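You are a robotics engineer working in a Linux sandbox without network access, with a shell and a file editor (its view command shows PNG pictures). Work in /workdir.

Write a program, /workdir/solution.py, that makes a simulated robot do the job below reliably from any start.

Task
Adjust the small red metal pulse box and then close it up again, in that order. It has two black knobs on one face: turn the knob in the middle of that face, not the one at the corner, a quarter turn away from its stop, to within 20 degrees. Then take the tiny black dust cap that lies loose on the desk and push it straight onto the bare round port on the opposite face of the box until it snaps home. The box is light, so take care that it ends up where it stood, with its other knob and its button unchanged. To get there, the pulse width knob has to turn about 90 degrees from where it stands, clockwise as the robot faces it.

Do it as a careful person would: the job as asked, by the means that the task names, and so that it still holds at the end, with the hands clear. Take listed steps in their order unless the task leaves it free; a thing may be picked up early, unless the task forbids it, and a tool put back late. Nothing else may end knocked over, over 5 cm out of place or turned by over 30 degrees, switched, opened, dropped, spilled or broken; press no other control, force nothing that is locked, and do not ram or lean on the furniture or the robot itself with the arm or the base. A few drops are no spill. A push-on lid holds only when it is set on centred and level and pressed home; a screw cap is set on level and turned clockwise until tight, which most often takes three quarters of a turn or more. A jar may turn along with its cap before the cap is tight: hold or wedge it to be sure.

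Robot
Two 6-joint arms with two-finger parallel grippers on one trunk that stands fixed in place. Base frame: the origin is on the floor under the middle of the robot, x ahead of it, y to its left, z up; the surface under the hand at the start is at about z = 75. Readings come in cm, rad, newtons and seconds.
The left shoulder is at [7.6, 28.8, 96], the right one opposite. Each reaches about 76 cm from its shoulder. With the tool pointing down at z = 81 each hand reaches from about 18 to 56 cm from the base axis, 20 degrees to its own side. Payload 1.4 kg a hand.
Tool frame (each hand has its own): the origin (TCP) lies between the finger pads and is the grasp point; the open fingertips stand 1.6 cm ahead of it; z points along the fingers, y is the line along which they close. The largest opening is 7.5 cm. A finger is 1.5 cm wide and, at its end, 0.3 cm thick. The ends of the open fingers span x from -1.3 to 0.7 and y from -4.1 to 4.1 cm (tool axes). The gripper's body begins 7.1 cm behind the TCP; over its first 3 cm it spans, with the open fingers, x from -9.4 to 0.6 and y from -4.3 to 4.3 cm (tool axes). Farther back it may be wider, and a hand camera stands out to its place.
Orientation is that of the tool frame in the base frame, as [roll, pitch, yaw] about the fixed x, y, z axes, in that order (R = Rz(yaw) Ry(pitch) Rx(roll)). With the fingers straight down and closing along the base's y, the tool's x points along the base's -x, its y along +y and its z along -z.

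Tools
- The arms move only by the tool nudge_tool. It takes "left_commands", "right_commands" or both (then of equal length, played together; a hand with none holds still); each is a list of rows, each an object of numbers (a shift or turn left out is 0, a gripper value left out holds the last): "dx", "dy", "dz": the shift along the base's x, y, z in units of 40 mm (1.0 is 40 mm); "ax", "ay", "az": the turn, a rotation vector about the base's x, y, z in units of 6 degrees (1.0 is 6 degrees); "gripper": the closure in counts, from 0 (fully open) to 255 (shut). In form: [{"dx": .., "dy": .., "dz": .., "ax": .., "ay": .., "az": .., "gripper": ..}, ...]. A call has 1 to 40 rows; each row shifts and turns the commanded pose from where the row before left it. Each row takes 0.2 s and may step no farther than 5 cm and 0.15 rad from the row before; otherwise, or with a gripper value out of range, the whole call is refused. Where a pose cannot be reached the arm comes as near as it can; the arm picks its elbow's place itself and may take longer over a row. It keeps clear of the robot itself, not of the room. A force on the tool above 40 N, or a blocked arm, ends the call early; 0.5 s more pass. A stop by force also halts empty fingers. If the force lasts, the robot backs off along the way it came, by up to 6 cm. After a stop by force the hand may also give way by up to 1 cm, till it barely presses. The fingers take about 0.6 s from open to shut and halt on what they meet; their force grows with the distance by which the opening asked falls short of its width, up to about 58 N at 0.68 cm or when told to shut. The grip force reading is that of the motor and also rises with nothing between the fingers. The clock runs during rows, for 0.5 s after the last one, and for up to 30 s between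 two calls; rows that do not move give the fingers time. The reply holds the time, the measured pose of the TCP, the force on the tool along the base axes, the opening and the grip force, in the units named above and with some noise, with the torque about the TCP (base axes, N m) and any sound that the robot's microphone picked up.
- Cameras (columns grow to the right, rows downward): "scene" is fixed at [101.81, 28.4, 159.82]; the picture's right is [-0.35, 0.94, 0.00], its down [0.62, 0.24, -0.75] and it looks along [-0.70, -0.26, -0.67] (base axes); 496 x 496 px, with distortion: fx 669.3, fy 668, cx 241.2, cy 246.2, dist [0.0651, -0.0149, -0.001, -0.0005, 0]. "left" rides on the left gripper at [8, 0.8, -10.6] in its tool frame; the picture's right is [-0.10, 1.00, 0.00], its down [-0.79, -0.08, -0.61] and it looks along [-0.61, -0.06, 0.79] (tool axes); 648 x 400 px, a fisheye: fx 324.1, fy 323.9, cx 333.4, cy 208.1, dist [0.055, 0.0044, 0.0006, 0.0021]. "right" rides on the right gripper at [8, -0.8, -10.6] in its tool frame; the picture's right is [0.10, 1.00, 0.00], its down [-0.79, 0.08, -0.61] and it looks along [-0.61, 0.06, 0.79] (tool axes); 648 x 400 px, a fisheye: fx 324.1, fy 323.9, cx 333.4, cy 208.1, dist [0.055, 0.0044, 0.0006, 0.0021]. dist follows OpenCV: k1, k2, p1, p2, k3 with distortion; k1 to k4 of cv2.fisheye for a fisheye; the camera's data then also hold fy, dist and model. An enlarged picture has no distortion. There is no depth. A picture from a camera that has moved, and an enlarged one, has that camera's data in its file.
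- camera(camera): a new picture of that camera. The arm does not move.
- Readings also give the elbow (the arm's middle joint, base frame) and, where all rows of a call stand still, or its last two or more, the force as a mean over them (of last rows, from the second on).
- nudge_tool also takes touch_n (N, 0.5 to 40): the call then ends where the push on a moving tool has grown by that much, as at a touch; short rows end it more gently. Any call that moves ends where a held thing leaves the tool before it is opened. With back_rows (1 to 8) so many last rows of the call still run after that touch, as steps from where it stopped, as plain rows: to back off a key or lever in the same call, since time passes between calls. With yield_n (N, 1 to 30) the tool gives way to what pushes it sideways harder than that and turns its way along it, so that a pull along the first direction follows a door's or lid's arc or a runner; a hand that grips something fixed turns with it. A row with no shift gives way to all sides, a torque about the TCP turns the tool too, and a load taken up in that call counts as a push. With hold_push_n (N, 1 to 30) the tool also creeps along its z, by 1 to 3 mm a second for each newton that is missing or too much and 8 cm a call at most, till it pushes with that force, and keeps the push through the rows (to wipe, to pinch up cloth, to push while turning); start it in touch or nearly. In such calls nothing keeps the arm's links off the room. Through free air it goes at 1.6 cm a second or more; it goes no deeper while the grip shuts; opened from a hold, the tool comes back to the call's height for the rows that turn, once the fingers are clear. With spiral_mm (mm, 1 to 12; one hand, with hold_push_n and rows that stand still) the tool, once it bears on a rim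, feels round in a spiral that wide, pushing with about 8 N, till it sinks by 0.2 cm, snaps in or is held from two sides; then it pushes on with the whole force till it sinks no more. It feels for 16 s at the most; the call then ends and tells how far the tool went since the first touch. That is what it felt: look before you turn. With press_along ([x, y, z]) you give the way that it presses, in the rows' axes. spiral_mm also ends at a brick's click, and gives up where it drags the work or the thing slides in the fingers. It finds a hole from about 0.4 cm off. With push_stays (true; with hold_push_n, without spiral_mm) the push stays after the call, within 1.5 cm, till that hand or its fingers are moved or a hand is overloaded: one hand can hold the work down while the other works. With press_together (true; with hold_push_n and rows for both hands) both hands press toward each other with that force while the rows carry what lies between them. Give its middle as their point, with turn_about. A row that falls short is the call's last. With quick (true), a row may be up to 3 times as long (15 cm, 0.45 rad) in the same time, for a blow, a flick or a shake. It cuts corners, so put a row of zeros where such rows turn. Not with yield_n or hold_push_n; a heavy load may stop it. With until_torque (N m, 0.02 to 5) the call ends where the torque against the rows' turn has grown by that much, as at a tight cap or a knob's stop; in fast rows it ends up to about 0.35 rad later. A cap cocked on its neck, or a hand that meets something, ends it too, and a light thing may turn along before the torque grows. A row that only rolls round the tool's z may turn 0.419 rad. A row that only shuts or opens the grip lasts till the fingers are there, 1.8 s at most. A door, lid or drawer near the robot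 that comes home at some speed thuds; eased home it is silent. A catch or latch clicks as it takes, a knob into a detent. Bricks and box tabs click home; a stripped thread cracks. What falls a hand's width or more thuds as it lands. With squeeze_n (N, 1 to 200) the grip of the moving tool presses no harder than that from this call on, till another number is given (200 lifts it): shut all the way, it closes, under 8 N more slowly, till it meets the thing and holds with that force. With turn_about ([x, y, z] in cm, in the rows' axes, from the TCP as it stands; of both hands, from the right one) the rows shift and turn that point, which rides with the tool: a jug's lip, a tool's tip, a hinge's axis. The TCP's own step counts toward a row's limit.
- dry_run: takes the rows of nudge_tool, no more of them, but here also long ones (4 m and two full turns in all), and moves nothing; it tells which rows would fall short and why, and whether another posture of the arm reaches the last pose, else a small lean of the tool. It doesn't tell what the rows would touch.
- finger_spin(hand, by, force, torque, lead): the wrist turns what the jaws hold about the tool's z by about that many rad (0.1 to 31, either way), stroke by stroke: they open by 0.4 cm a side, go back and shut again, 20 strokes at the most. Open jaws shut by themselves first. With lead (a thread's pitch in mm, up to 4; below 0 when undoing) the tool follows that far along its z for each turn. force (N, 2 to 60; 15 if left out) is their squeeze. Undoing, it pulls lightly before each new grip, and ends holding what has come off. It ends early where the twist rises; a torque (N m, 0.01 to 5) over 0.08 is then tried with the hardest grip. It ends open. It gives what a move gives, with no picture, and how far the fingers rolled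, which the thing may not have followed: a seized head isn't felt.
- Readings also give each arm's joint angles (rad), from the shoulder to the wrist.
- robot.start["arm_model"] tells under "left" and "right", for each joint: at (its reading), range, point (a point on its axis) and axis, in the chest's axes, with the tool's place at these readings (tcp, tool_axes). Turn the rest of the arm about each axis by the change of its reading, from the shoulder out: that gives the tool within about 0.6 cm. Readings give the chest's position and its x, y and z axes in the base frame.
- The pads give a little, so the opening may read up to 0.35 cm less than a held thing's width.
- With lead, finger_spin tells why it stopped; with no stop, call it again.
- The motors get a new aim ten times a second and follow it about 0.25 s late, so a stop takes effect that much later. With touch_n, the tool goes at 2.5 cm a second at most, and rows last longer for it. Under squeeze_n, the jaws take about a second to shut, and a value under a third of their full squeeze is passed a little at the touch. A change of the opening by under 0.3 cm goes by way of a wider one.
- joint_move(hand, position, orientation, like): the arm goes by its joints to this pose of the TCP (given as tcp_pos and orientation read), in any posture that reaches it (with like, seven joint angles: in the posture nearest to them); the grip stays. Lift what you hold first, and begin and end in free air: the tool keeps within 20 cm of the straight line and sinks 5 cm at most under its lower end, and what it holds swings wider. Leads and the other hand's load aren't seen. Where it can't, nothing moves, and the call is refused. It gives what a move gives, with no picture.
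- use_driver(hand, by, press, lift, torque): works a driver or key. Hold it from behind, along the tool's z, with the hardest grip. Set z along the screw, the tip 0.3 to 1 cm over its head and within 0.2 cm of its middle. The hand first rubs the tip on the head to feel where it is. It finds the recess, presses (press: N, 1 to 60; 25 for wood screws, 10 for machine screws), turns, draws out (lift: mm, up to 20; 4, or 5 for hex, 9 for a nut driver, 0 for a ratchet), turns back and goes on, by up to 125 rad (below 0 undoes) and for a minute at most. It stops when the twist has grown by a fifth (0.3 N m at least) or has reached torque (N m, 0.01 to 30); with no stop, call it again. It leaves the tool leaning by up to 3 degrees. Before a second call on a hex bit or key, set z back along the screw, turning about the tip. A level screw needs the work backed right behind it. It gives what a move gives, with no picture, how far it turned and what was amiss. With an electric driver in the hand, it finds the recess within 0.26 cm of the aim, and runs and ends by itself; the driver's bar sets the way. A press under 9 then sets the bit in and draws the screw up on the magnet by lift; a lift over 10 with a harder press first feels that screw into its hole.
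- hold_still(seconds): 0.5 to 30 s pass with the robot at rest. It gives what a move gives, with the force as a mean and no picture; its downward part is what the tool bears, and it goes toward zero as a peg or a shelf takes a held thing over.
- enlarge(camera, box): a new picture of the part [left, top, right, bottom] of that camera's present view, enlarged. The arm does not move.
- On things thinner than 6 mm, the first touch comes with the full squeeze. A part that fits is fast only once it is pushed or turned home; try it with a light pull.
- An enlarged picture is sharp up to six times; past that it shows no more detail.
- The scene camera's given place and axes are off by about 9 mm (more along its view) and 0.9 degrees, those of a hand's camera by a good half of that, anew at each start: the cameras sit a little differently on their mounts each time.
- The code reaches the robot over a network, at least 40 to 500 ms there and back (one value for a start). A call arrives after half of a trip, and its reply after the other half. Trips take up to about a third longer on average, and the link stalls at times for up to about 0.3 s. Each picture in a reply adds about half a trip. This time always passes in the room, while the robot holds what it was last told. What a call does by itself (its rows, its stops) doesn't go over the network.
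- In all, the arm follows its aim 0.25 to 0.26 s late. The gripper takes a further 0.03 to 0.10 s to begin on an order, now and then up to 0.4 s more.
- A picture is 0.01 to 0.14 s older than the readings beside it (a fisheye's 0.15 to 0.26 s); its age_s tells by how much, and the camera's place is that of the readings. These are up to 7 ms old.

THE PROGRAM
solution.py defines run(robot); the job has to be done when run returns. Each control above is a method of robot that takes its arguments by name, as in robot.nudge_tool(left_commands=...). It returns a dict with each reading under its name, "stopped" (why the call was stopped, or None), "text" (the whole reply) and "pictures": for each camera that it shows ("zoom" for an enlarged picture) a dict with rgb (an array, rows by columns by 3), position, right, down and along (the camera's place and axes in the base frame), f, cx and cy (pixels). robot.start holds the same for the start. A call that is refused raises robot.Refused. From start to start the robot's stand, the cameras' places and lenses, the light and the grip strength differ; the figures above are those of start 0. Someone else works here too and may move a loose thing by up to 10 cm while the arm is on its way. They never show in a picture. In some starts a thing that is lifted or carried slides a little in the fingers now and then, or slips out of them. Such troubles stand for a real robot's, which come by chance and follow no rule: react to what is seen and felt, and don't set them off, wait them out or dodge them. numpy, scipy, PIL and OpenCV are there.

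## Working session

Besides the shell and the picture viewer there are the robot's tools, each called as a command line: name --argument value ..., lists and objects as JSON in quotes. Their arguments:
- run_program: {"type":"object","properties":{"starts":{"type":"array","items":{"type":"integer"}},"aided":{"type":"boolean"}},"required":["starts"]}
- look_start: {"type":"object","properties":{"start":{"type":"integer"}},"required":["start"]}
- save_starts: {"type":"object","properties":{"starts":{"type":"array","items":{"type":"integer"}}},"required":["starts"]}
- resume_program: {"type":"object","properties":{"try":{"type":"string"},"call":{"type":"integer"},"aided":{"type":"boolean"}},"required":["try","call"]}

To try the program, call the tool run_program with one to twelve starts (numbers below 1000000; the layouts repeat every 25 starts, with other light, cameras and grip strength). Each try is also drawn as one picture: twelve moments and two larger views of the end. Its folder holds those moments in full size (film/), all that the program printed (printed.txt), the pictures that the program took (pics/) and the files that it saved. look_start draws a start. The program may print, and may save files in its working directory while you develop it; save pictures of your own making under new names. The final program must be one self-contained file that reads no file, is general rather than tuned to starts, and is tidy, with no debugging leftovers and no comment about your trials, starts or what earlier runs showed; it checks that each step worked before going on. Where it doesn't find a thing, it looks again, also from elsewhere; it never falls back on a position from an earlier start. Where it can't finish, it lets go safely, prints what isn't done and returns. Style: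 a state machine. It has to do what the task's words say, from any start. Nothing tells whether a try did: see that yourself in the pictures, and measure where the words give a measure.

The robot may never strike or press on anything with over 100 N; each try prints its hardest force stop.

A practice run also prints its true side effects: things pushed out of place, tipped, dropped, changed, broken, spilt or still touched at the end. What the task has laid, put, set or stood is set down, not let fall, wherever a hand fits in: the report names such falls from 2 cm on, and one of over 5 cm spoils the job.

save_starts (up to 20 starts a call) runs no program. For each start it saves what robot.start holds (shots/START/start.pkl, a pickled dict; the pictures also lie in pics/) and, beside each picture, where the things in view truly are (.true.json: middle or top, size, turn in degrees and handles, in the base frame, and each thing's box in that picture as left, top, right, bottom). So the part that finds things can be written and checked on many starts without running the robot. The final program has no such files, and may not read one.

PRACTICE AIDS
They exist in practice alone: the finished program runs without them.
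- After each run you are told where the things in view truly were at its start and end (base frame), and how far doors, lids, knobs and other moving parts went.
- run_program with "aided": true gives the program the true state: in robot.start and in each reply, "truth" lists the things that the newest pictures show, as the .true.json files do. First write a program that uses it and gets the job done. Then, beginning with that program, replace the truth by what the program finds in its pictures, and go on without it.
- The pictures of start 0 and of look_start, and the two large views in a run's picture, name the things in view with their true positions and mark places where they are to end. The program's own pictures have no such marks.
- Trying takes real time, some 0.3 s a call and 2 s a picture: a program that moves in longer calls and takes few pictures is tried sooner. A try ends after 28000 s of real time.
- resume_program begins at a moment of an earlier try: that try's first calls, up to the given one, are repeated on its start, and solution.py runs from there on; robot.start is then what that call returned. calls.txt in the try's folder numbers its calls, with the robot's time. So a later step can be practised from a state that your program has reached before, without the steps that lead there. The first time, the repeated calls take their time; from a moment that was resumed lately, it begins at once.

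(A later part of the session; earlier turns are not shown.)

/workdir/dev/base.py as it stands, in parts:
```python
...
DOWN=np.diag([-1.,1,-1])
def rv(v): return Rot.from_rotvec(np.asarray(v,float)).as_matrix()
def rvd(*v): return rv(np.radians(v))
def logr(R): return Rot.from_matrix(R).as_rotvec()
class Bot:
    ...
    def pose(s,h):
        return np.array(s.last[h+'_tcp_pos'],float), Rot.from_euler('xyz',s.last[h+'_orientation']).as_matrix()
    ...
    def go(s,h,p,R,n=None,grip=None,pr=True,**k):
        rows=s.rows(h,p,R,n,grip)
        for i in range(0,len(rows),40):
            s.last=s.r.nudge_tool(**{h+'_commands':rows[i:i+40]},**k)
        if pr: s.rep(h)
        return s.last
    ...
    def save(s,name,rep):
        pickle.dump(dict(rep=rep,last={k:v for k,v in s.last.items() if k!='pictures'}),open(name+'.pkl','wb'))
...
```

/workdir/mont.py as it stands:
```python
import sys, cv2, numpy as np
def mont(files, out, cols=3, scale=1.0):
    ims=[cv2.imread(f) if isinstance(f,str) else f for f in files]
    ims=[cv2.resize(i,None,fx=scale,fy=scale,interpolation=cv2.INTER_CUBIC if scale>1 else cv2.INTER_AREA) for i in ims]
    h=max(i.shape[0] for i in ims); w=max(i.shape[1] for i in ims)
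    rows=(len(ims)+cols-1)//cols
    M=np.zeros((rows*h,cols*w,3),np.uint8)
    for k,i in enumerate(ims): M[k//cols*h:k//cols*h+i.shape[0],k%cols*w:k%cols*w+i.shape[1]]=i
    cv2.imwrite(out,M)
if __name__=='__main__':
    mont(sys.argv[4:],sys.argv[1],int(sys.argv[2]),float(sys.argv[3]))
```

```bash
cd /workdir; ls -R runs/003_start0 | head -80; cat runs/003_start0/calls.txt | cut -c1-200; head -40 runs/003_start0/printed.txt | cut -c1-400
```

```text
runs/003_start0:
box_back.pkl
box_back_full.pkl
box_front.pkl
box_front2.pkl
box_front2_full.pkl
box_front_full.pkl
box_scene.pkl
box_scene_full.pkl
box_top.pkl
box_top_full.pkl
calls.txt
cap_scene.pkl
cap_scene_full.pkl
cap_top.pkl
cap_top_full.pkl
film
film.png
pics
printed.txt
solution.py

runs/003_start0/film:
00_0s.png
01_0s.png
02_5s.png
03_5s.png
04_5s.png
05_5s.png
06_5s.png
07_12s.png
08_12s.png
09_12s.png
10_15s.png
11_15s.png

runs/003_start0/pics:
000_left.json
000_left.png
000_right.json
000_right.png
000_scene.json
000_scene.png
003_right.json
003_right.png
004_zoom.json
004_zoom.png
005_left.json
005_left.png
006_zoom.json
006_zoom.png
007_scene.json
007_scene.png
008_zoom.json
008_zoom.png
009_scene.json
009_scene.png
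010_zoom.json
010_zoom.png
013_right.json
013_right.png
014_zoom.json
014_zoom.png
016_right.json
016_right.png
017_zoom.json
017_zoom.png
021_right.json
021_right.png
022_zoom.json
022_zoom.png
1 2.2 s nudge_tool
2 4.2 s nudge_tool
3 4.3 s camera
4 4.4 s enlarge
5 4.5 s camera
6 4.7 s enlarge
7 4.8 s camera
8 4.9 s enlarge
9 5.0 s camera
10 5.1 s enlarge
11 6.8 s nudge_tool
12 8.5 s nudge_tool
13 8.6 s camera
14 8.7 s enlarge
15 9.6 s nudge_tool
16 9.7 s camera
17 9.8 s enlarge
18 12.2 s nudge_tool
19 13.0 s nudge_tool
20 13.1 s camera
21 13.2 s enlarge
22 15.1 s nudge_tool
left t 2.2 p [47.03  9.93 80.8 ] err [ 0.03 -0.07  0.3 ] rot [-0.023 -0.63   0.091] F [-8.3, 3.9, 1.1] w 7.5 0.0 q [0.417, 1.03, 0.0, 0.969, 1.133, 1.574, 0.419] None []
time: 2.2
left_tcp_pos: [47.03, 9.93, 80.8]
left_orientation: [3.142, 0.011, -3.14]
left_ft_force: [-8.3, 3.9, 1.1]
left_moment: [0.04, -0.04, 0.03]
left_width: 7.5
left_grip_force: 0.0
left_joint angles: [0.417, 1.03, 0.0, 0.969, 1.133, 1.574, 0.419]
left_elbow: [28.51, 20.0, 109.56]
right_tcp_pos: [30.78, -13.03, 97.1]
right_orientation: [3.133, 0.003, 3.14]
right_ft_force: [0.7, -0.3, 0.3]
right_moment: [-0.01, -0.01, -0.03]
right_width: 7.5
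right_grip_force: 0.1
right_joint angles: [0.524, 0.243, 0.0, 1.587, 1.304, 1.566, 0.525]
right_elbow: [13.19, -25.8, 121.6]
left joints allow a turn about the tool's z of: [2.443, -1.571]
chest position: [0.01, 0.0, 95.99]
chest axes: [[1.0, 0.0, 0.0], [0.0, 1.0, 0.0], [0.0, 0.0, 1.0]]
right t 4.2 p [33.63 -8.08 82.59] err [0.13 0.02 0.49] rot [ 0.607 -0.401  0.093] F [1.0, -0.1, 2.2] w 7.5 0.0 q [0.599, 0.565, 0.0, 1.724, 0.84, 1.566, 0.597] None []
box_top {'position': array([25.54, -8.97, 93.13]), 'right': array([-0.098,  0.995,  0.009]), 'down': array([0.783, 0.072, 0.618]), 'along': array([ 0.614,  0.068, -0.786]), 'f': 1057.9, 'cx': 329.3, 'cy': 593.2, 'age_s': 0.194, 'rgb': (648, 648, 3)} ['stopped', 'text', '3.26 times; it has an f, cx and cy of its own', 'truth', 'pictures']
cap_top {'position': array([38.92, 10.78, 91.35]), 'right': array([ 0.097,  0.995, -0.002]), 'down': array([ 0.779, -0.075,  0.622]), 'along': array([ 0.619, -0.062, -0.783]), 'f': 2417.3, 'cx': 319.5, 'cy': 819.6, 'age_s': 0.232, 'rgb': (648, 648, 3)} ['stopped', 'text', '7.46 times; it has an f, cx and cy of its own', 'truth', 'pictures']
box_scene {'position': array([101.81,  28.4 , 159.82]), 'right': array([-0.354,  0.935,  0.   ]), 'down': array([ 0.624,  0.236, -0.745]), 'along': array([-0.697, -0.264, -0.667]), 'f': 4146.3, 'cx': 614.1, 'cy': -160.0, 'age_s': 0.092, 'rgb': (496, 496, 3)} ['stopped', 'text', '6.19 times; it has an f, cx and cy of its own', 'truth', 'pictures']
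cap_scene {'position': array([101.81,  28.4 , 159.82]), 'right': array([-0.354,  0.935,  0.   ]), 'down': array([ 0.624,  0.236, -0.745]), 'along': array([-0.697, -0.264, -0.667]), 'f': 8326.4, 'cx': 76.7, 'cy': -1787.1, 'age_s': 0.089, 'rgb': (496, 496, 3)} ['stopped', 'text', '12.44 times; it has an f, cx and cy of its own', 'truth', 'pictures']
left t 6.8 p [46.83 15.08 89.54] err [-0.17  0.08 -0.96] rot [0.606 0.917 0.086] F [-2.7, 0.4, -2.8] w 7.5 0.2 q [0.321, 0.915, 0.0, 0.843, 1.405, 1.576, 0.321] None []
right t 8.5 p [30.89 -8.21 80.16] err [ 0.39 -0.11  0.06] rot [-0.45   6.063  0.346] F [2.4, 1.5, -1.5] w 7.5 0.0 q [0.813, 0.284, 0.0, 2.295, 0.202, 1.934, 0.738] None []
box_front {'position': array([18.75, -9.03, 85.62]), 'right': array([-0.09 ,  0.994, -0.057]), 'down': array([0.393, 0.088, 0.915]), 'along': array([ 0.915,  0.06 , -0.398]), 'f': 1078.4, 'cx': 314.0, 'cy': 519.0, 'age_s': 0.186, 'rgb': (648, 648, 3)} ['stopped', 'text', '3.33 times; it has an f, cx and cy of its own', 'truth', 'pictures']
right t 9.6 p [30.89 -8.21 80.16] err [ 1.39 -0.11  1.56] rot [-0.603 31.063  0.162] F [3.2, 1.7, -0.4] w 7.5 0.1 q [0.813, 0.284, 0.0, 2.295, 0.202, 1.934, 0.738] None []
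box_front2 {'position': array([18.75, -9.03, 85.62]), 'right': array([-0.09 ,  0.994, -0.057]), 'down': array([0.393, 0.088, 0.915]), 'along': array([ 0.915,  0.06 , -0.398]), 'f': 1078.4, 'cx': 317.8, 'cy': 518.7, 'age_s': 0.172, 'rgb': (648, 648, 3)} ['stopped', 'text', '3.33 times; it has an f, cx and cy of its own', 'truth', 'pictures']
right t 12.2 p [34.9  -7.98 85.61] err [1.4  0.12 1.51] rot [ 0.689 25.611 -0.072] F [-7.0, -2.9, -0.3] w 7.5 0.0 q [0.499, 0.972, 0.0, 1.052, 1.51, 1.353, 0.457] None []
right t 13.0 p [34.9  -7.97 85.61] err [-2.6   0.13  3.51] rot [ 0.631 -9.388 -0.273] F [-5.3, -1.6, 0.1] w 7.5 0.1 q [0.501, 0.972, 0.0, 1.052, 1.51, 1.353, 0.457] None []
box_back {'position': array([32.27, -8.87, 98.58]), 'right': array([-0.085,  0.995,  0.051]), 'down': array([0.975, 0.072, 0.213]), 'along': array([ 0.208,  0.068, -0.976]), 'f': 1079.2, 'cx': 351.8, 'cy': 512.1, 'age_s': 0.186, 'rgb': (648, 648, 3)} ['stopped', 'text', '3.33 times; it has an f, cx and cy of its own', 'truth', 'pictures']
right t 15.1 p [30.65 -8.31 89.38] err [-2.85 -0.21  3.28] rot [ 0.2   -7.277 -0.078] F [4.9, 3.2, 0.6] w 7.5 0.0 q [0.677, 0.295, 0.0, 1.817, 0.93, 1.648, 0.675] None []
44.37629008293152
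```

```bash
cd /workdir; R=runs/003_start0/pics; python3 mont.py v/a.png 3 0.85 $R/{004,006,008,010,014,022}_zoom.png; cat $R/004_zoom.json
```

```text
{"position": [25.54, -8.97, 93.13], "right": [-0.0982, 0.9951, 0.0088], "down": [0.7828, 0.0719, 0.618], "along": [0.6144, 0.0675, -0.7861], "f": 1057.9, "cx": 329.3, "cy": 593.2, "age_s": 0.194}
```

View /workdir/v/a.png

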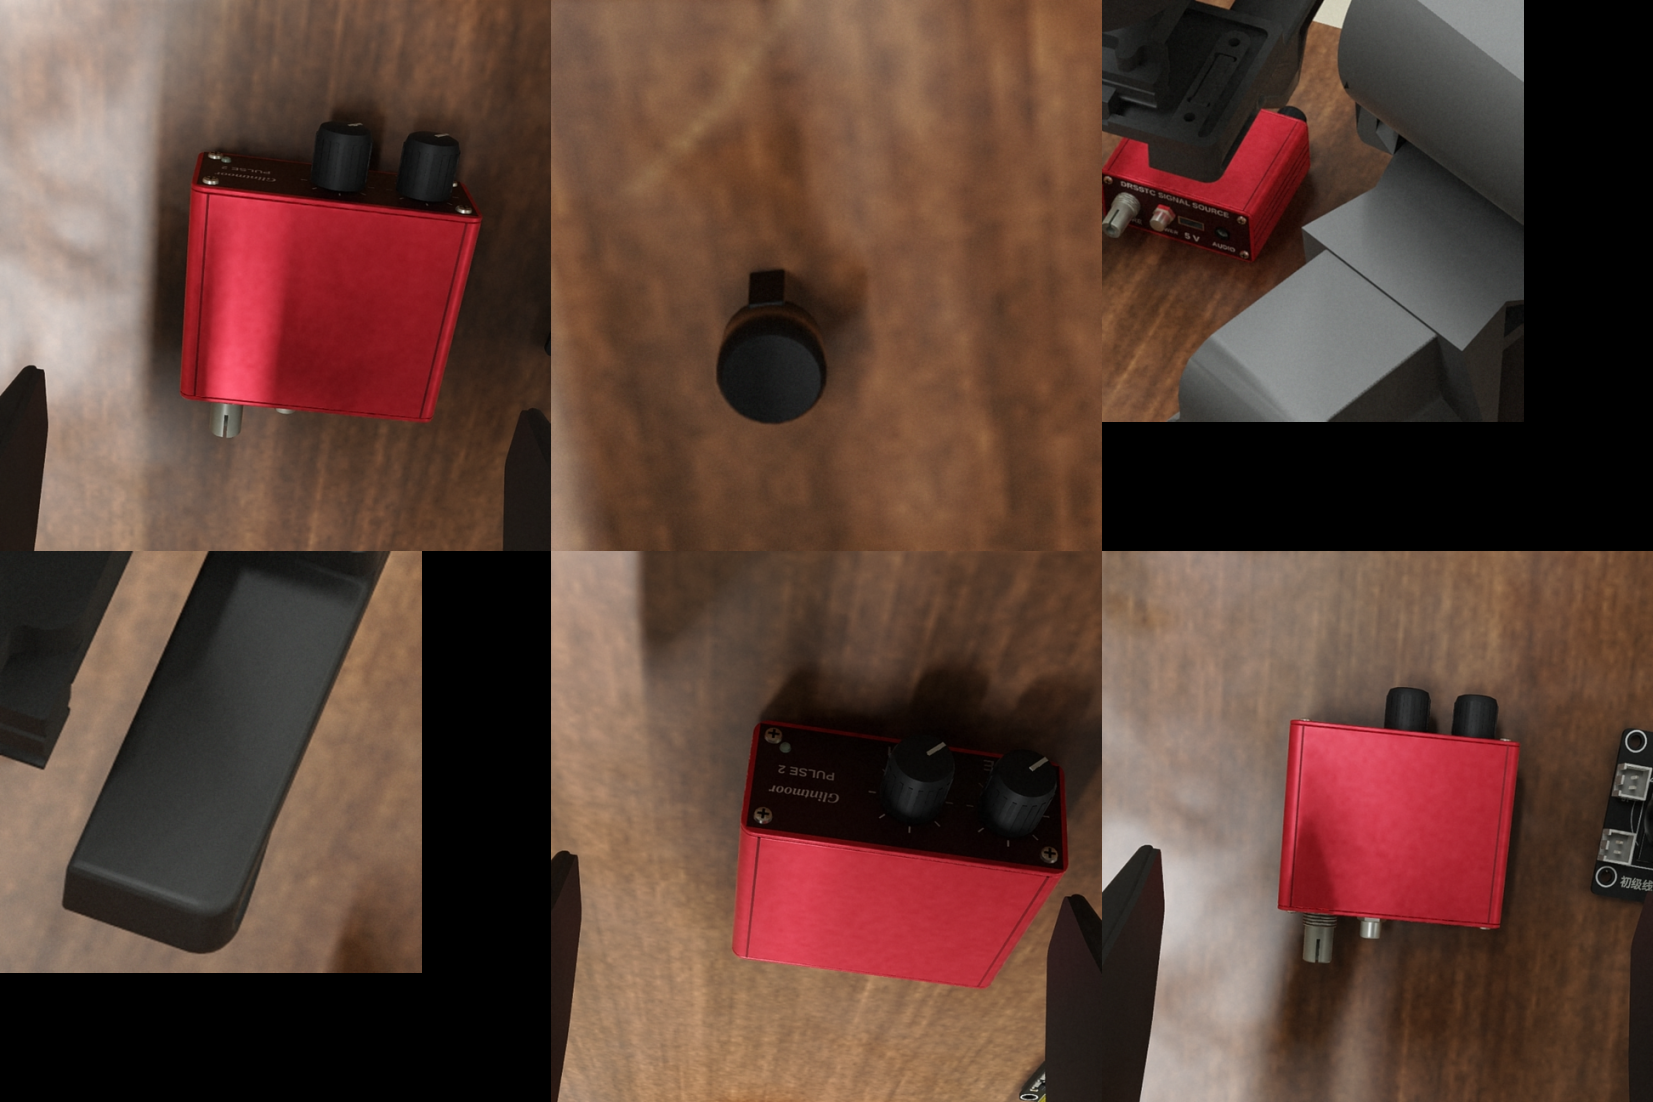

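View /workdir/runs/003_start0/film.png

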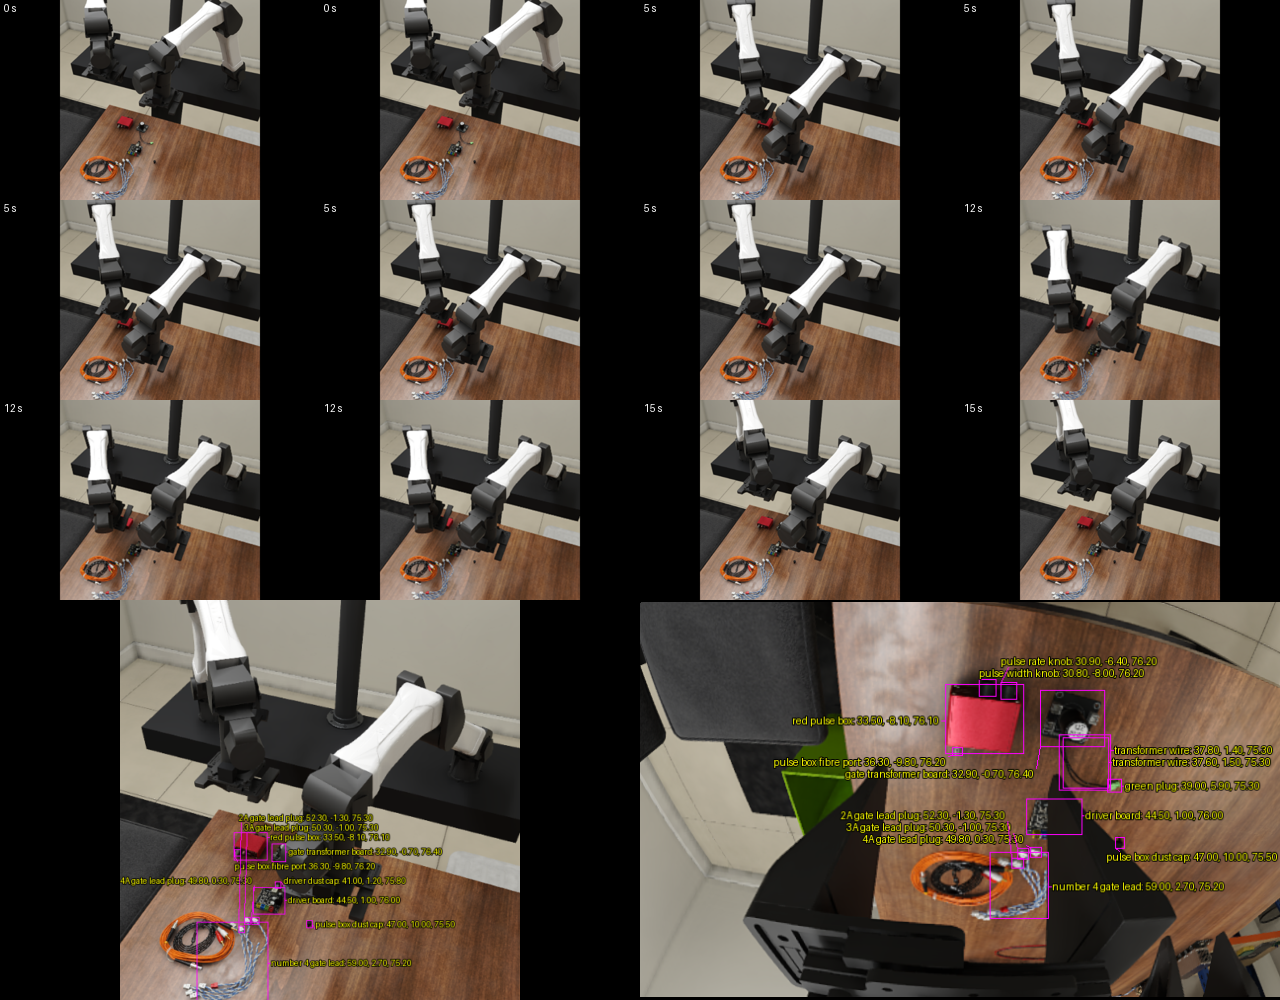

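```bash
cd /workdir; cat >> dev/base.py <<'E'
class Kin:
    def __init__(s,start,h):
        m=start['arm_model'][h]; k=[0,1,3,4,5,6]
        C=np.array(start['chest axes']).T; c=np.array(start['chest position'])
        s.at=np.array(m['at'])[k]; s.rng=np.array(m['range'])[k]
        s.pt=np.array(m['point'])[k]@C.T+c; s.ax=np.array(m['axis'])[k]@C.T; s.ax/=np.linalg.norm(s.ax,axis=1)[:,None]
        s.p0=C@m['tcp']+c; s.R0=Rot.from_matrix(C@np.array(m['tool_axes']).T).as_matrix()
    def fk(s,q,jac=False):
        R=np.eye(3); t=np.zeros(3); A=[];P=[]
        for a,p,d in zip(s.ax,s.pt,q-s.at):
            A.append(R@a); P.append(R@p+t)
            r=rv(a*d); t=t+R@(p-r@p); R=R@r
        p=R@s.p0+t
        if jac: 
            A=np.array(A); return p,R@s.R0,np.r_[np.cross(A,p-np.array(P)).T,A.T],np.array(P)
        return p,R@s.R0
    def ik(s,p,R,q=None,it=50):
        q=s.at.copy() if q is None else np.array(q,float)
        W=np.array([1,1,1,20,20,20.])
        for _ in range(it):
            pp,RR,J,_=s.fk(q,True); e=np.r_[p-pp,logr(R@RR.T)]*W; J=J*W[:,None]
            d=np.linalg.solve(J.T@J+1e-3*np.eye(6),J.T@e); n=np.abs(d).max()
            q=q+d*min(1,0.3/max(n,1e-12))
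            if n<1e-7: break
        return q,np.linalg.norm(e)
E
cat > dev/e2.py <<'E'
def run(robot):
    b=Bot(robot)
    K={h:Kin(robot.start,h) for h in('left','right')}
    k=[0,1,3,4,5,6]
    def qq(h):
        q0=np.array(b.last[h+'_joint angles'])[k]
        return K[h].ik(*b.pose(h),q0)[0], K[h].ik(*b.cmd[h],q0)[0], q0
    h='left'
    b.go('right',[30,-25,95],DOWN)
    b.go(h,[40,5,86],DOWN)
    q,qc,q0=qq(h); print(q,q0,qc)
    # slow hysteresis sweep of all joints
    for sgn,n in((1,12),(-1,24),(1,24)):
        for i in range(n):
            qc=qc+sgn*0.004
            b.go(h,*K[h].fk(qc),n=1,pr=False)
            q,qc2,q0=qq(h)
            print(sgn,'q',np.round((q-K[h].at)*1000,1),'lag',np.round((qc2-q)*1000,1),'raw',np.round((q0-q)*1000,1),b.last[h+'_ft_force'])
    for i in range(3):
        b.last=robot.hold_still(seconds=3)
        q,qc2,q0=qq(h)
        print('hold q',np.round((q-K[h].at)*1000,1),'lag',np.round((qc2-q)*1000,1))
    print(b.last['text'])
E
cat dev/base.py dev/e2.py > solution.py
```

```text
(no output)
```

run_program --starts '[0]'

```text
start 0: the program ran to its end; ended at 62 s after 65 calls; force stops 0; side effects: none; picture: runs/004_start0/film.png
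truly, at the start (base frame, cm): pulse width knob middle [30.8, -8.0, 76.2], turned to 0.0 degrees (shut 0.0, open 270.0); pulse box fibre port middle [36.3, -9.8, 76.2], turned 90.0 degrees; green plug middle [39.0, 5.9, 75.3], turned -143.0 degrees; gate transformer board middle [32.9, -0.7, 76.4], turned -5.0 degrees; transformer wire middle [37.6, 1.5, 75.3]; transformer wire middle [37.8, 1.4, 75.3]; driver dust cap middle [41.0, 1.2, 75.8], turned -89.0 degrees; driver board middle [44.5, 1.0, 76.0], turned 1.0 degrees; pulse box dust cap middle [47.0, 10.0, 75.5], turned 180.0 degrees; red pulse box middle [33.5, -8.1, 76.1], turned 0.0 degrees; pulse rate knob middle [30.9, -6.4, 76.2], turned to 0.0 degrees (shut 0.0, open 270.0); 4A gate lead plug middle [49.8, 0.3, 75.3], turned 160.0 degrees; 3A gate lead plug middle [50.3, -1.0, 75.3], turned 137.0 degrees; 2A gate lead plug middle [52.3, -1.3, 75.3], turned -38.0 degrees; 1A gate lead plug middle [52.1, -3.0, 75.3], turned 155.0 degrees; audio jack plug middle [52.9, -3.5, 76.0], turned -5.0 degrees
truly, at the end (base frame, cm): pulse width knob middle [30.8, -8.0, 76.2], turned to 0.0 degrees (shut 0.0, open 270.0); pulse box fibre port middle [36.3, -9.8, 76.2], turned 90.0 degrees; green plug middle [39.0, 5.9, 75.3], turned -143.0 degrees; transformer wire middle [37.6, 1.5, 75.3]; transformer wire middle [37.8, 1.4, 75.3]; driver dust cap middle [41.0, 1.2, 75.8], turned -89.0 degrees; gate transformer board middle [32.9, -0.7, 76.4], turned -5.0 degrees; driver board middle [44.5, 1.0, 76.0], turned 1.0 degrees; pulse box dust cap middle [47.0, 10.0, 75.5], turned 180.0 degrees; pulse rate knob middle [30.9, -6.4, 76.2], turned to 0.0 degrees (shut 0.0, open 270.0); 4A gate lead plug middle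 [49.8, 0.3, 75.3], turned 160.0 degrees; red pulse box middle [33.5, -8.1, 76.1], turned 0.0 degrees; 3A gate lead plug middle [50.3, -1.0, 75.3], turned 137.0 degrees; 2A gate lead plug middle [52.3, -1.3, 75.3], turned -38.0 degrees; 1A gate lead plug middle [52.1, -3.0, 75.3], turned 155.0 degrees; audio jack plug middle [52.9, -3.5, 76.0], turned -5.0 degrees
truly, parts that move: pulse width knob turns from 0 (shut) to 270 (open) degrees: 0 at the start, 0 to 0 on the way, 0 at the end; pulse rate knob turns from 0 (shut) to 270 (open) degrees: 0 at the start, 0 to 0 on the way, 0 at the end
 -360.9    7.5   -2.5  -32.1] lag [ 4.3  4.7  2.7 -4.3  5.5 -1.2] raw [ 0.5  1.2 -1.6  0.9  0.8 -0.5] [-2.7, 3.1, 0.2]
1 q [ -32.1  379.9 -360.1    8.1    3.5  -29.1] lag [ 3.4  8.4  5.9 -0.9  3.5 -0.2] raw [-0.4  0.9 -2.4  0.4  0.8  0.6] [-0.2, 0.6, 1.4]
1 q [ -29.   382.  -358.    12.7    7.3  -26. ] lag [ 4.3 10.4  7.9 -1.5  3.7  0.8] raw [-0.5  1.9 -1.5 -0.2  0.  -0.5] [0.9, 0.0, 1.2]
1 q [ -25.7  384.9 -350.3   16.1    8.6  -24.9] lag [ 5.  11.4  4.1 -0.9  6.5  3.6] raw [ 0.2  1.  -0.2 -0.7  0.7 -0.6] [1.0, 0.6, 1.9]
1 q [ -22.7  391.4 -349.2   21.4   13.1  -22.1] lag [ 6.   9.   7.  -2.1  6.   4.8] raw [ 0.2  1.5 -1.3  1.1 -0.7  0.5] [0.8, 0.0, 1.5]
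1 q [ -16.6  392.3 -340.3   20.9   20.9  -16. ] lag [ 3.9 12.   2.1  2.3  2.1  2.7] raw [-0.9  2.5 -3.2  1.5 -1.6 -0.6] [-1.5, 1.7, 1.2]
1 q [ -14.9  400.2 -341.3   28.1   23.2  -12.5] lag [ 6.2  8.2  7.1 -0.9  3.9  3.2] raw [ 1.4  1.7 -0.2 -0.7  0.1  1. ] [0.2, 1.2, 1.0]
1 q [ -10.   404.  -337.    33.    27.    -5.9] lag [ 5.3  8.3  6.8 -1.8  4.   0.6] raw [-0.5  0.9 -1.5  0.4 -0.7 -1.7] [2.0, -1.1, 1.4]
1 q [  -5.5  406.6 -333.1   34.1   33.5   -0.3] lag [ 4.8  9.7  6.9  1.1  1.5 -1. ] raw [ 1.   2.2 -1.4  0.3 -0.2 -0.3] [1.4, -0.2, 2.5]
1 q [  -0.8  406.8 -323.1   35.    36.4    3.2] lag [ 4.1 13.6  0.9  4.2  2.7 -0.5] raw [-0.7  0.1 -1.4 -0.6 -1.  -0.7] [3.1, -2.5, 0.9]
1 q [   1.7  411.9 -319.6   40.7   36.9    6.1] lag [ 5.6 12.5  1.4  2.5  6.2  0.6] raw [ 0.8  0.   0.1 -0.3  0.5  0.3] [1.7, 0.5, 1.2]
hold q [   1.8  411.1 -317.5   39.3   36.9    6.2] lag [ 5.5 13.2 -0.7  3.9  6.2  0.5]
hold q [   2.7  410.5 -315.6   37.9   38.3    6.2] lag [ 4.6 13.9 -2.6  5.3  4.8  0.5]
hold q [   3.2  412.  -316.1   40.    40.9    6.7] lag [ 4.1 12.3 -2.   3.2  2.2  0. ]
time: 62.2
left_tcp_pos: [36.93, 5.65, 83.77]
left_orientation: [3.028, -0.079, -3.136]
left_ft_force: [-0.4, 0.8, 0.2]
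left_mean force: [0.16, 0.45, 0.99]
left_moment: [-0.03, 0.02, -0.02]
left_width: 7.5
left_grip_force: 0.1
left_joint angles: [0.621, 0.838, 0.0, 1.232, 1.204, 1.616, 0.625]
left_elbow: [23.59, 17.4, 113.7]
right_tcp_pos: [29.91, -24.92, 94.92]
right_orientation: [3.141, -0.011, 3.136]
right_ft_force: [1.5, -0.1, -0.2]
right_mean force: [1.45, 0.38, 0.19]
right_moment: [0.03, 0.02, -0.05]
right_width: 7.5
right_grip_force: 0.1
right_joint angles: [0.176, 0.077, 0.0, 1.871, 1.204, 1.569, 0.182]
right_elbow: [10.01, -29.32, 122.29]
chest position: [0.01, 0.0, 95.99]
chest axes: [[1.0, 0.0, 0.0], [0.0, 1.0, 0.0], [0.0, 0.0, 1.0]]
```

```bash
cd /workdir; head -48 runs/004_start0/printed.txt | cut -c1-200 | awk 'NR<=3 || NR%2==0'
```

```text
right t 1.6 p [ 30.03 -24.85  94.94] err [ 0.03  0.15 -0.06] rot [ 0.035  0.63  -0.263] F [4.1, 1.1, 1.5] w 7.5 0.1 q [0.178, 0.08, 0.0, 1.866, 1.206, 1.569, 0.182] None []
left t 3.2 p [39.96  4.97 86.31] err [-0.04 -0.03  0.31] rot [-0.32  -0.631  0.089] F [-9.1, 5.0, -0.6] w 7.5 0.0 q [0.579, 0.785, 0.0, 1.196, 1.15, 1.573, 0.581] None []
[0.578 0.783 1.199 1.147 1.572 0.58 ] [0.579 0.785 1.196 1.15  1.573 0.581] [0.577 0.8   1.183 1.158 1.571 0.577]
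1 q [ -36.9  362.7 -351.6  -10.3   -1.2  -37.9] lag [  0.3  17.7 -10.6   9.6   0.2   0.7] raw [ 0.4  2.2 -1.9  1.8 -0.5  0.4] [-2.1, 1.1, -0.1]
1 q [ -32.5  377.5 -352.7    8.4    2.6  -34.7] lag [ 3.8 10.9 -1.4 -1.2  4.5  5.5] raw [-0.   1.4 -0.8  0.  -0.3 -0.8] [-3.2, 2.7, 0.4]
1 q [ -25.7  384.9 -343.    15.7   10.2  -30.2] lag [ 5.  11.5 -3.2 -0.5  4.8  9. ] raw [ 0.2  1.  -2.5 -0.3  1.1 -0.3] [1.1, -0.2, 0.7]
1 q [ -19.7  391.3 -338.7   21.7   17.5  -15.2] lag [ 7.  13.1  0.5  1.5  5.6  1.9] raw [ 1.2  1.6 -0.8  0.7 -0.2  0.7] [-1.4, 0.8, 1.3]
1 q [  -7.9  395.9 -327.    26.9   30.1   -8.5] lag [ 3.2 16.5 -3.2  4.3  0.9  3.2] raw [-0.6  2.  -4.5  2.5  0.2 -1.1] [-5.3, 4.2, 1.3]
1 q [  -1.7  408.5 -322.4   33.6   33.6   -2. ] lag [ 5.  11.8  0.2  5.6  5.5  4.7] raw [ 0.2  0.4 -0.1 -0.2 -0.2 -0.6] [-0.6, 1.1, 1.5]
-1 q [   1.7  413.  -320.3   43.1   36.6    0.9] lag [ 1.7  7.4 -1.8 -3.9  2.4  1.8] raw [ 0.8  0.9 -0.2  0.3  0.7  0.6] [-4.8, 3.7, -0.2]
-1 q [  -2.6  415.4 -328.8   37.9   35.    -1. ] lag [-2.1 -3.  -1.4 -6.7 -3.9 -4.3] raw [-0.9  0.5  1.3 -1.5  0.3  0.5] [-2.5, 2.2, -1.1]
-1 q [  -8.5  413.7 -337.6   28.9   27.4   -8.6] lag [-4.1 -9.3 -0.5 -5.7 -4.4 -4.7] raw [ 0.   0.2  1.1 -1.5  0.9 -1. ] [2.9, -4.2, -1.1]
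-1 q [ -16.7  408.6 -340.3   15.3   22.   -14.3] lag [ -4.  -12.2  -5.9  -0.1  -7.   -7. ] raw [ 1.2  1.3 -1.2  0.1 -0.7 -0.2] [1.1, -2.0, -0.7]
-1 q [ -22.1  398.4 -341.5    4.3   18.2  -19.3] lag [ -6.6 -10.  -12.6   2.9 -11.2 -10. ] raw [-0.4  3.5 -4.   2.1 -0.9 -0.3] [-4.5, 1.9, -1.4]
-1 q [ -33.6  400.3 -363.4    5.4    3.6  -30.8] lag [ -3.1 -19.9   1.2  -6.2  -4.5  -6.5] raw [ 1.1 -0.4  2.9 -2.   0.7  0.3] [-3.9, 1.8, -2.4]
-1 q [ -40.5  381.8 -365.4  -16.1   -3.6  -37.5] lag [-4.2 -9.4 -4.8  7.3 -5.4 -7.8] raw [ 1.   2.1 -1.1  0.5  0.9 -0.1] [5.0, -3.9, 0.3]
-1 q [ -49.1  377.9 -370.4  -16.    -9.8  -42.1] lag [ -3.6 -13.6  -7.7  -0.8  -7.2 -11.2] raw [ 0.6  2.9 -3.1  1.4  0.1 -0.5] [-3.8, 1.3, -2.4]
-1 q [ -56.1  372.9 -388.8  -14.7  -17.2  -57.4] lag [ -4.6 -16.5   2.7 -10.1  -7.7  -3.9] raw [ 0.6  1.   0.3 -0.9  0.6  0.9] [-2.5, 1.2, -2.3]
-1 q [ -65.6  364.5 -388.5  -29.7  -30.2  -64.9] lag [ -3.  -16.2  -5.7  -3.1  -2.7  -4.4] raw [ 0.1  2.4 -4.   3.2 -0.4 -0.7] [1.2, 0.4, -1.5]
-1 q [ -71.9  354.1 -403.1  -35.   -34.   -67.7] lag [ -4.8 -13.8   0.9  -5.8  -7.   -9.5] raw [ 0.4  1.8 -1.4 -0.5 -0.7 -0.8] [6.0, -5.1, -0.4]
-1 q [ -81.1  345.1 -407.8  -48.5  -44.4  -81.5] lag [ -3.6 -12.7  -2.4  -0.3  -4.6  -3.8] raw [ 1.6  0.8 -0.7 -0.1 -0.3 -1. ] [-1.5, -0.1, -0.7]
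1 q [ -83.2  338.5 -403.7  -54.1  -49.2  -85.8] lag [-1.5 -6.1 -6.5  5.3  0.3  0.5] raw [-0.3  0.4  1.2 -1.4  0.6  1.2] [9.0, -5.6, 0.3]
1 q [ -78.9  338.6 -398.4  -44.5  -42.4  -79.2] lag [ 2.2  1.8 -3.7  3.8  1.4  1.9] raw [ 0.4  1.3 -1.1  1.   0.7 -0.4] [0.1, 0.1, -0.2]
1 q [ -73.2  340.3 -390.5  -40.4  -36.4  -75.2] lag [ 4.5  8.1 -3.7  7.6  3.4  6. ] raw [ 0.7 -0.4  2.  -3.1 -0.3 -0.3] [2.5, -0.8, 0.5]
1 q [ -64.2  346.  -386.   -26.6  -28.   -61.8] lag [ 3.6 10.3 -0.1  1.8  3.   0.5] raw [-0.3  0.8 -1.5  0.   0.3  0.3] [-2.1, 2.3, 0.1]
1 q [ -58.4  353.1 -377.3  -17.4  -23.4  -58.6] lag [ 5.7 11.2 -0.8  0.6  6.5  5.3] raw [-0.1  2.7 -3.2  1.8 -0.3  0. ] [5.9, -3.2, 1.4]
```

```bash
cd /workdir; cat > dev/e3.py <<'E'
def run(robot):
    b=Bot(robot)
    K={h:Kin(robot.start,h) for h in('left','right')}
    k=[0,1,3,4,5,6]
    L=[]
    def log(tag): L.append((tag,{a:v for a,v in b.last.items() if a not in('pictures','truth')},b.cmd[h]))
    h='left'
    b.go('right',[30,-25,95],DOWN)
    b.go(h,[40,5,86],DOWN)
    qc=K[h].ik(*b.cmd[h])[0]
    for i in range(15):
        b.last=robot.hold_still(seconds=0.5); log('hold')
    for sgn,n in((1,30),(-1,50),(1,50)):
        for i in range(n):
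            qc=qc+sgn*0.0015
            b.go(h,*K[h].fk(qc),n=1,pr=False); log('sweep')
    for i in range(10):
        b.last=robot.hold_still(seconds=2); log('hold')
    pickle.dump((L,{a:v for a,v in robot.start.items() if a!='pictures'}),open('log.pkl','wb'))
    # finger pictures: left camera looks at the right hand
    b.go('right',[38,-6,88],rvd(0,0,0)@DOWN)
    b.go('left',[38,14,88],DOWN)
    b.go('left',[38,9,85],rvd(-30,0,0)@rvd(0,0,-90)@DOWN)
    r=robot.camera(camera='left'); b.save('f0',r)
    r=robot.camera(camera='right'); b.save('f1',r)
E
cat dev/base.py dev/e3.py > solution.py
```

```text
(no output)
```

run_program --starts '[0]' --aided true

```text
start 0: the program ran to its end; ended at 156 s after 162 calls; force stops 0; side effects: none; picture: runs/005_start0/film.png
truly, at the start (base frame, cm): pulse width knob middle [30.8, -8.0, 76.2], turned to 0.0 degrees (shut 0.0, open 270.0); pulse box fibre port middle [36.3, -9.8, 76.2], turned 90.0 degrees; green plug middle [39.0, 5.9, 75.3], turned -143.0 degrees; gate transformer board middle [32.9, -0.7, 76.4], turned -5.0 degrees; transformer wire middle [37.6, 1.5, 75.3]; transformer wire middle [37.8, 1.4, 75.3]; driver dust cap middle [41.0, 1.2, 75.8], turned -89.0 degrees; driver board middle [44.5, 1.0, 76.0], turned 1.0 degrees; pulse box dust cap middle [47.0, 10.0, 75.5], turned 180.0 degrees; red pulse box middle [33.5, -8.1, 76.1], turned 0.0 degrees; pulse rate knob middle [30.9, -6.4, 76.2], turned to 0.0 degrees (shut 0.0, open 270.0); 4A gate lead plug middle [49.8, 0.3, 75.3], turned 160.0 degrees; 3A gate lead plug middle [50.3, -1.0, 75.3], turned 137.0 degrees; 2A gate lead plug middle [52.3, -1.3, 75.3], turned -38.0 degrees; 1A gate lead plug middle [52.1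, -3.0, 75.3], turned 155.0 degrees; audio jack plug middle [52.9, -3.5, 76.0], turned -5.0 degrees
truly, at the end (base frame, cm): pulse width knob middle [30.8, -8.0, 76.2], turned to 0.0 degrees (shut 0.0, open 270.0); pulse box fibre port middle [36.3, -9.8, 76.2], turned 90.0 degrees; green plug middle [39.0, 5.9, 75.3], turned -143.0 degrees; transformer wire middle [37.6, 1.5, 75.3]; driver dust cap middle [41.0, 1.2, 75.8], turned -89.0 degrees; transformer wire middle [37.8, 1.4, 75.3]; pulse box dust cap middle [47.0, 10.0, 75.5], turned 180.0 degrees; red pulse box middle [33.5, -8.1, 76.1], turned 0.0 degrees; driver board middle [44.5, 1.0, 76.0], turned 1.0 degrees; gate transformer board middle [32.9, -0.7, 76.4], turned -5.0 degrees; pulse rate knob middle [30.9, -6.4, 76.2], turned to 0.0 degrees (shut 0.0, open 270.0); 4A gate lead plug middle [49.8, 0.3, 75.3], turned 160.0 degrees; 3A gate lead plug middle [50.3, -1.0, 75.3], turned 137.0 degrees; 2A gate lead plug middle [52.3, -1.3, 75.3], turned -38.0 degrees; 1A gate lead plug middle [52.1, -3.0, 75.3], turned 155.0 degrees; audio jack plug middle [52.9, -3.5, 76.0], turned -5.0 degrees
truly, parts that move: pulse width knob turns from 0 (shut) to 270 (open) degrees: 0 at the start, 0 to 0 on the way, 0 at the end; pulse rate knob turns from 0 (shut) to 270 (open) degrees: 0 at the start, 0 to 0 on the way, 0 at the end
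right t 1.6 p [ 30.01 -24.85  94.95] err [ 0.01  0.15 -0.05] rot [ 0.034  0.286 -0.149] F [5.0, 1.7, 1.8] w 7.5 0.1 q [0.178, 0.075, 0.0, 1.871, 1.201, 1.569, 0.182] None []
left t 3.2 p [39.93  4.96 86.28] err [-0.07 -0.04  0.28] rot [-0.205 -0.516  0.09 ] F [-9.5, 5.8, -0.5] w 7.5 0.0 q [0.579, 0.785, 0.0, 1.197, 1.148, 1.573, 0.579] None []
right t 150.8 p [36.93 -8.82 89.27] err [-1.07 -2.82  1.27] rot [ 0.378 -0.401 -0.033] F [-5.6, -4.1, -0.9] w 7.5 0.1 q [0.539, 0.571, 0.0, 1.436, 1.126, 1.569, 0.539] None []
left t 152.2 p [37.99 13.97 87.64] err [-0.01 -0.03 -0.36] rot [ 0.722  0.344 -0.036] F [5.1, -2.2, -0.3] w 7.5 0.1 q [0.419, 0.548, 0.0, 1.539, 1.065, 1.58, 0.419] None []
left t 155.6 p [38.12  9.08 85.01] err [0.12 0.08 0.01] rot [0.206 0.08  0.425] F [1.2, -0.2, 0.8] w 7.5 0.2 q [0.473, 0.382, 0.0, 1.911, 0.59, 1.114, -1.028] None []
```

```bash
cd /workdir; python3 -c "import matplotlib" ; cat > dev/plot.py <<'E'
import numpy as np, cv2
COL=[(200,0,0),(0,0,220),(0,150,0),(0,140,220),(180,0,180),(0,0,0)]
def plot(series,w=520,h=300,title='',dots=True):
    im=np.full((h,w,3),255,np.uint8)
    X=np.concatenate([np.asarray(s[0],float) for s in series]);Y=np.concatenate([np.asarray(s[1],float) for s in series])
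    x0,x1,y0,y1=X.min(),X.max()+1e-9,Y.min(),Y.max()+1e-9
    f=lambda x,y:(int(45+(x-x0)/(x1-x0)*(w-55)),int(h-20-(y-y0)/(y1-y0)*(h-40)))
    for t in np.linspace(0,1,5):
        y=y0+t*(y1-y0); cv2.line(im,f(x0,y),f(x1,y),(225,225,225)); cv2.putText(im,'%.3g'%y,(0,f(x0,y)[1]),0,0.35,(0,0,0))
        x=x0+t*(x1-x0); cv2.putText(im,'%.3g'%x,(f(x,y0)[0]-12,h-5),0,0.35,(0,0,0))
    for s,c in zip(series,COL*5):
        P=[f(x,y) for x,y in zip(s[0],s[1])]
        for a,b in zip(P,P[1:]): cv2.line(im,a,b,c,1,cv2.LINE_AA)
        if dots:
            for a in P: cv2.circle(im,a,1,c,-1)
    cv2.putText(im,title,(60,14),0,0.45,(0,0,0)); return im
E
cat > an.py <<'E'
import sys; sys.path.insert(0,'dev')
from base import *; from plot import *; from mont import mont
L,st=pickle.load(open('runs/005_start0/log.pkl','rb'))
K=Kin(st,'left'); k=[0,1,3,4,5,6]
Q=np.array([np.array(l[1]['left_joint angles'])[k] for l in L]); P=np.array([l[1]['left_tcp_pos'] for l in L]); O=np.array([logr(Rot.from_euler('xyz',l[1]['left_orientation']).as_matrix()@DOWN.T) for l in L])
QC=np.array([K.ik(*l[2],Q[i])[0] for i,l in enumerate(L)])
print(Q[:15]);print(P[:15].std(0),O[:15].std(0)); print(P[-10:])
n=np.arange(len(L))
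ims=[plot([(n,(QC[:,j]-QC[0,j])*1e3),(n,(Q[:,j]-QC[0,j])*1e3)],title='j%d'%(j+1)) for j in range(6)]
PC=np.array([l[2][0] for l in L])
ims+=[plot([(n,PC[:,j]),(n,P[:,j])],title='xyz'[j]) for j in range(3)]
mont(ims,'v/a.png',3)
E
python3 an.py; R=runs/005_start0/pics; python3 mont.py v/b.png 2 1.2 $R/161_left.png $R/162_right.png
```

```text
[[0.579 0.785 1.196 1.148 1.573 0.579]
 [0.579 0.787 1.196 1.148 1.573 0.579]
 [0.578 0.787 1.196 1.148 1.573 0.579]
 [0.578 0.787 1.196 1.148 1.573 0.579]
 [0.578 0.787 1.196 1.148 1.573 0.579]
 [0.578 0.787 1.196 1.148 1.573 0.579]
 [0.578 0.787 1.196 1.148 1.573 0.579]
 [0.578 0.787 1.196 1.148 1.573 0.579]
 [0.578 0.787 1.196 1.148 1.573 0.579]
 [0.578 0.787 1.194 1.148 1.573 0.579]
 [0.578 0.787 1.194 1.148 1.573 0.579]
 [0.578 0.787 1.194 1.148 1.573 0.579]
 [0.578 0.787 1.194 1.148 1.573 0.579]
 [0.578 0.787 1.194 1.148 1.573 0.579]
 [0.578 0.787 1.194 1.148 1.573 0.579]]
[0.019 0.004 0.004] [0. 0. 0.]
[[37.21  5.53 83.95]
 [37.2   5.53 83.94]
 [37.18  5.54 83.91]
 [37.18  5.54 83.89]
 [37.17  5.54 83.88]
 [37.16  5.54 83.87]
 [37.16  5.54 83.86]
 [37.15  5.54 83.85]
 [37.14  5.54 83.85]
 [37.13  5.54 83.84]]Traceback (most recent call last):
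  File "<string>", line 1, in <module>
    import matplotlib
ModuleNotFoundError: No module named 'matplotlib'
[ WARN:0@0.008] global loadsave.cpp:275 findDecoder imread_('runs/005_start0/pics/161_left.png'): can't open/read file: check file path/integrity
[ WARN:0@0.008] global loadsave.cpp:275 findDecoder imread_('runs/005_start0/pics/162_right.png'): can't open/read file: check file path/integrity
Traceback (most recent call last):
  File "/workdir/mont.py", line 11, in <module>
    mont(sys.argv[4:],sys.argv[1],int(sys.argv[2]),float(sys.argv[3]))
    ~~~~^^^^^^^^^^^^^^^^^^^^^^^^^^^^^^^^^^^^^^^^^^^^^^^^^^^^^^^^^^^^^^
  File "/workdir/mont.py", line 4, in mont
    ims=[cv2.resize(i,None,fx=scale,fy=scale,interpolation=cv2.INTER_CUBIC if scale>1 else cv2.INTER_AREA) for i in ims]
         ~~~~~~~~~~^^^^^^^^^^^^^^^^^^^^^^^^^^^^^^^^^^^^^^^^^^^^^^^^^^^^^^^^^^^^^^^^^^^^^^^^^^^^^^^^^^^^^^^
cv2.error: OpenCV(4.12.0) /io/opencv/modules/imgproc/src/resize.cpp:4208: error: (-215:Assertion failed) !ssize.empty() in function 'resize'
```

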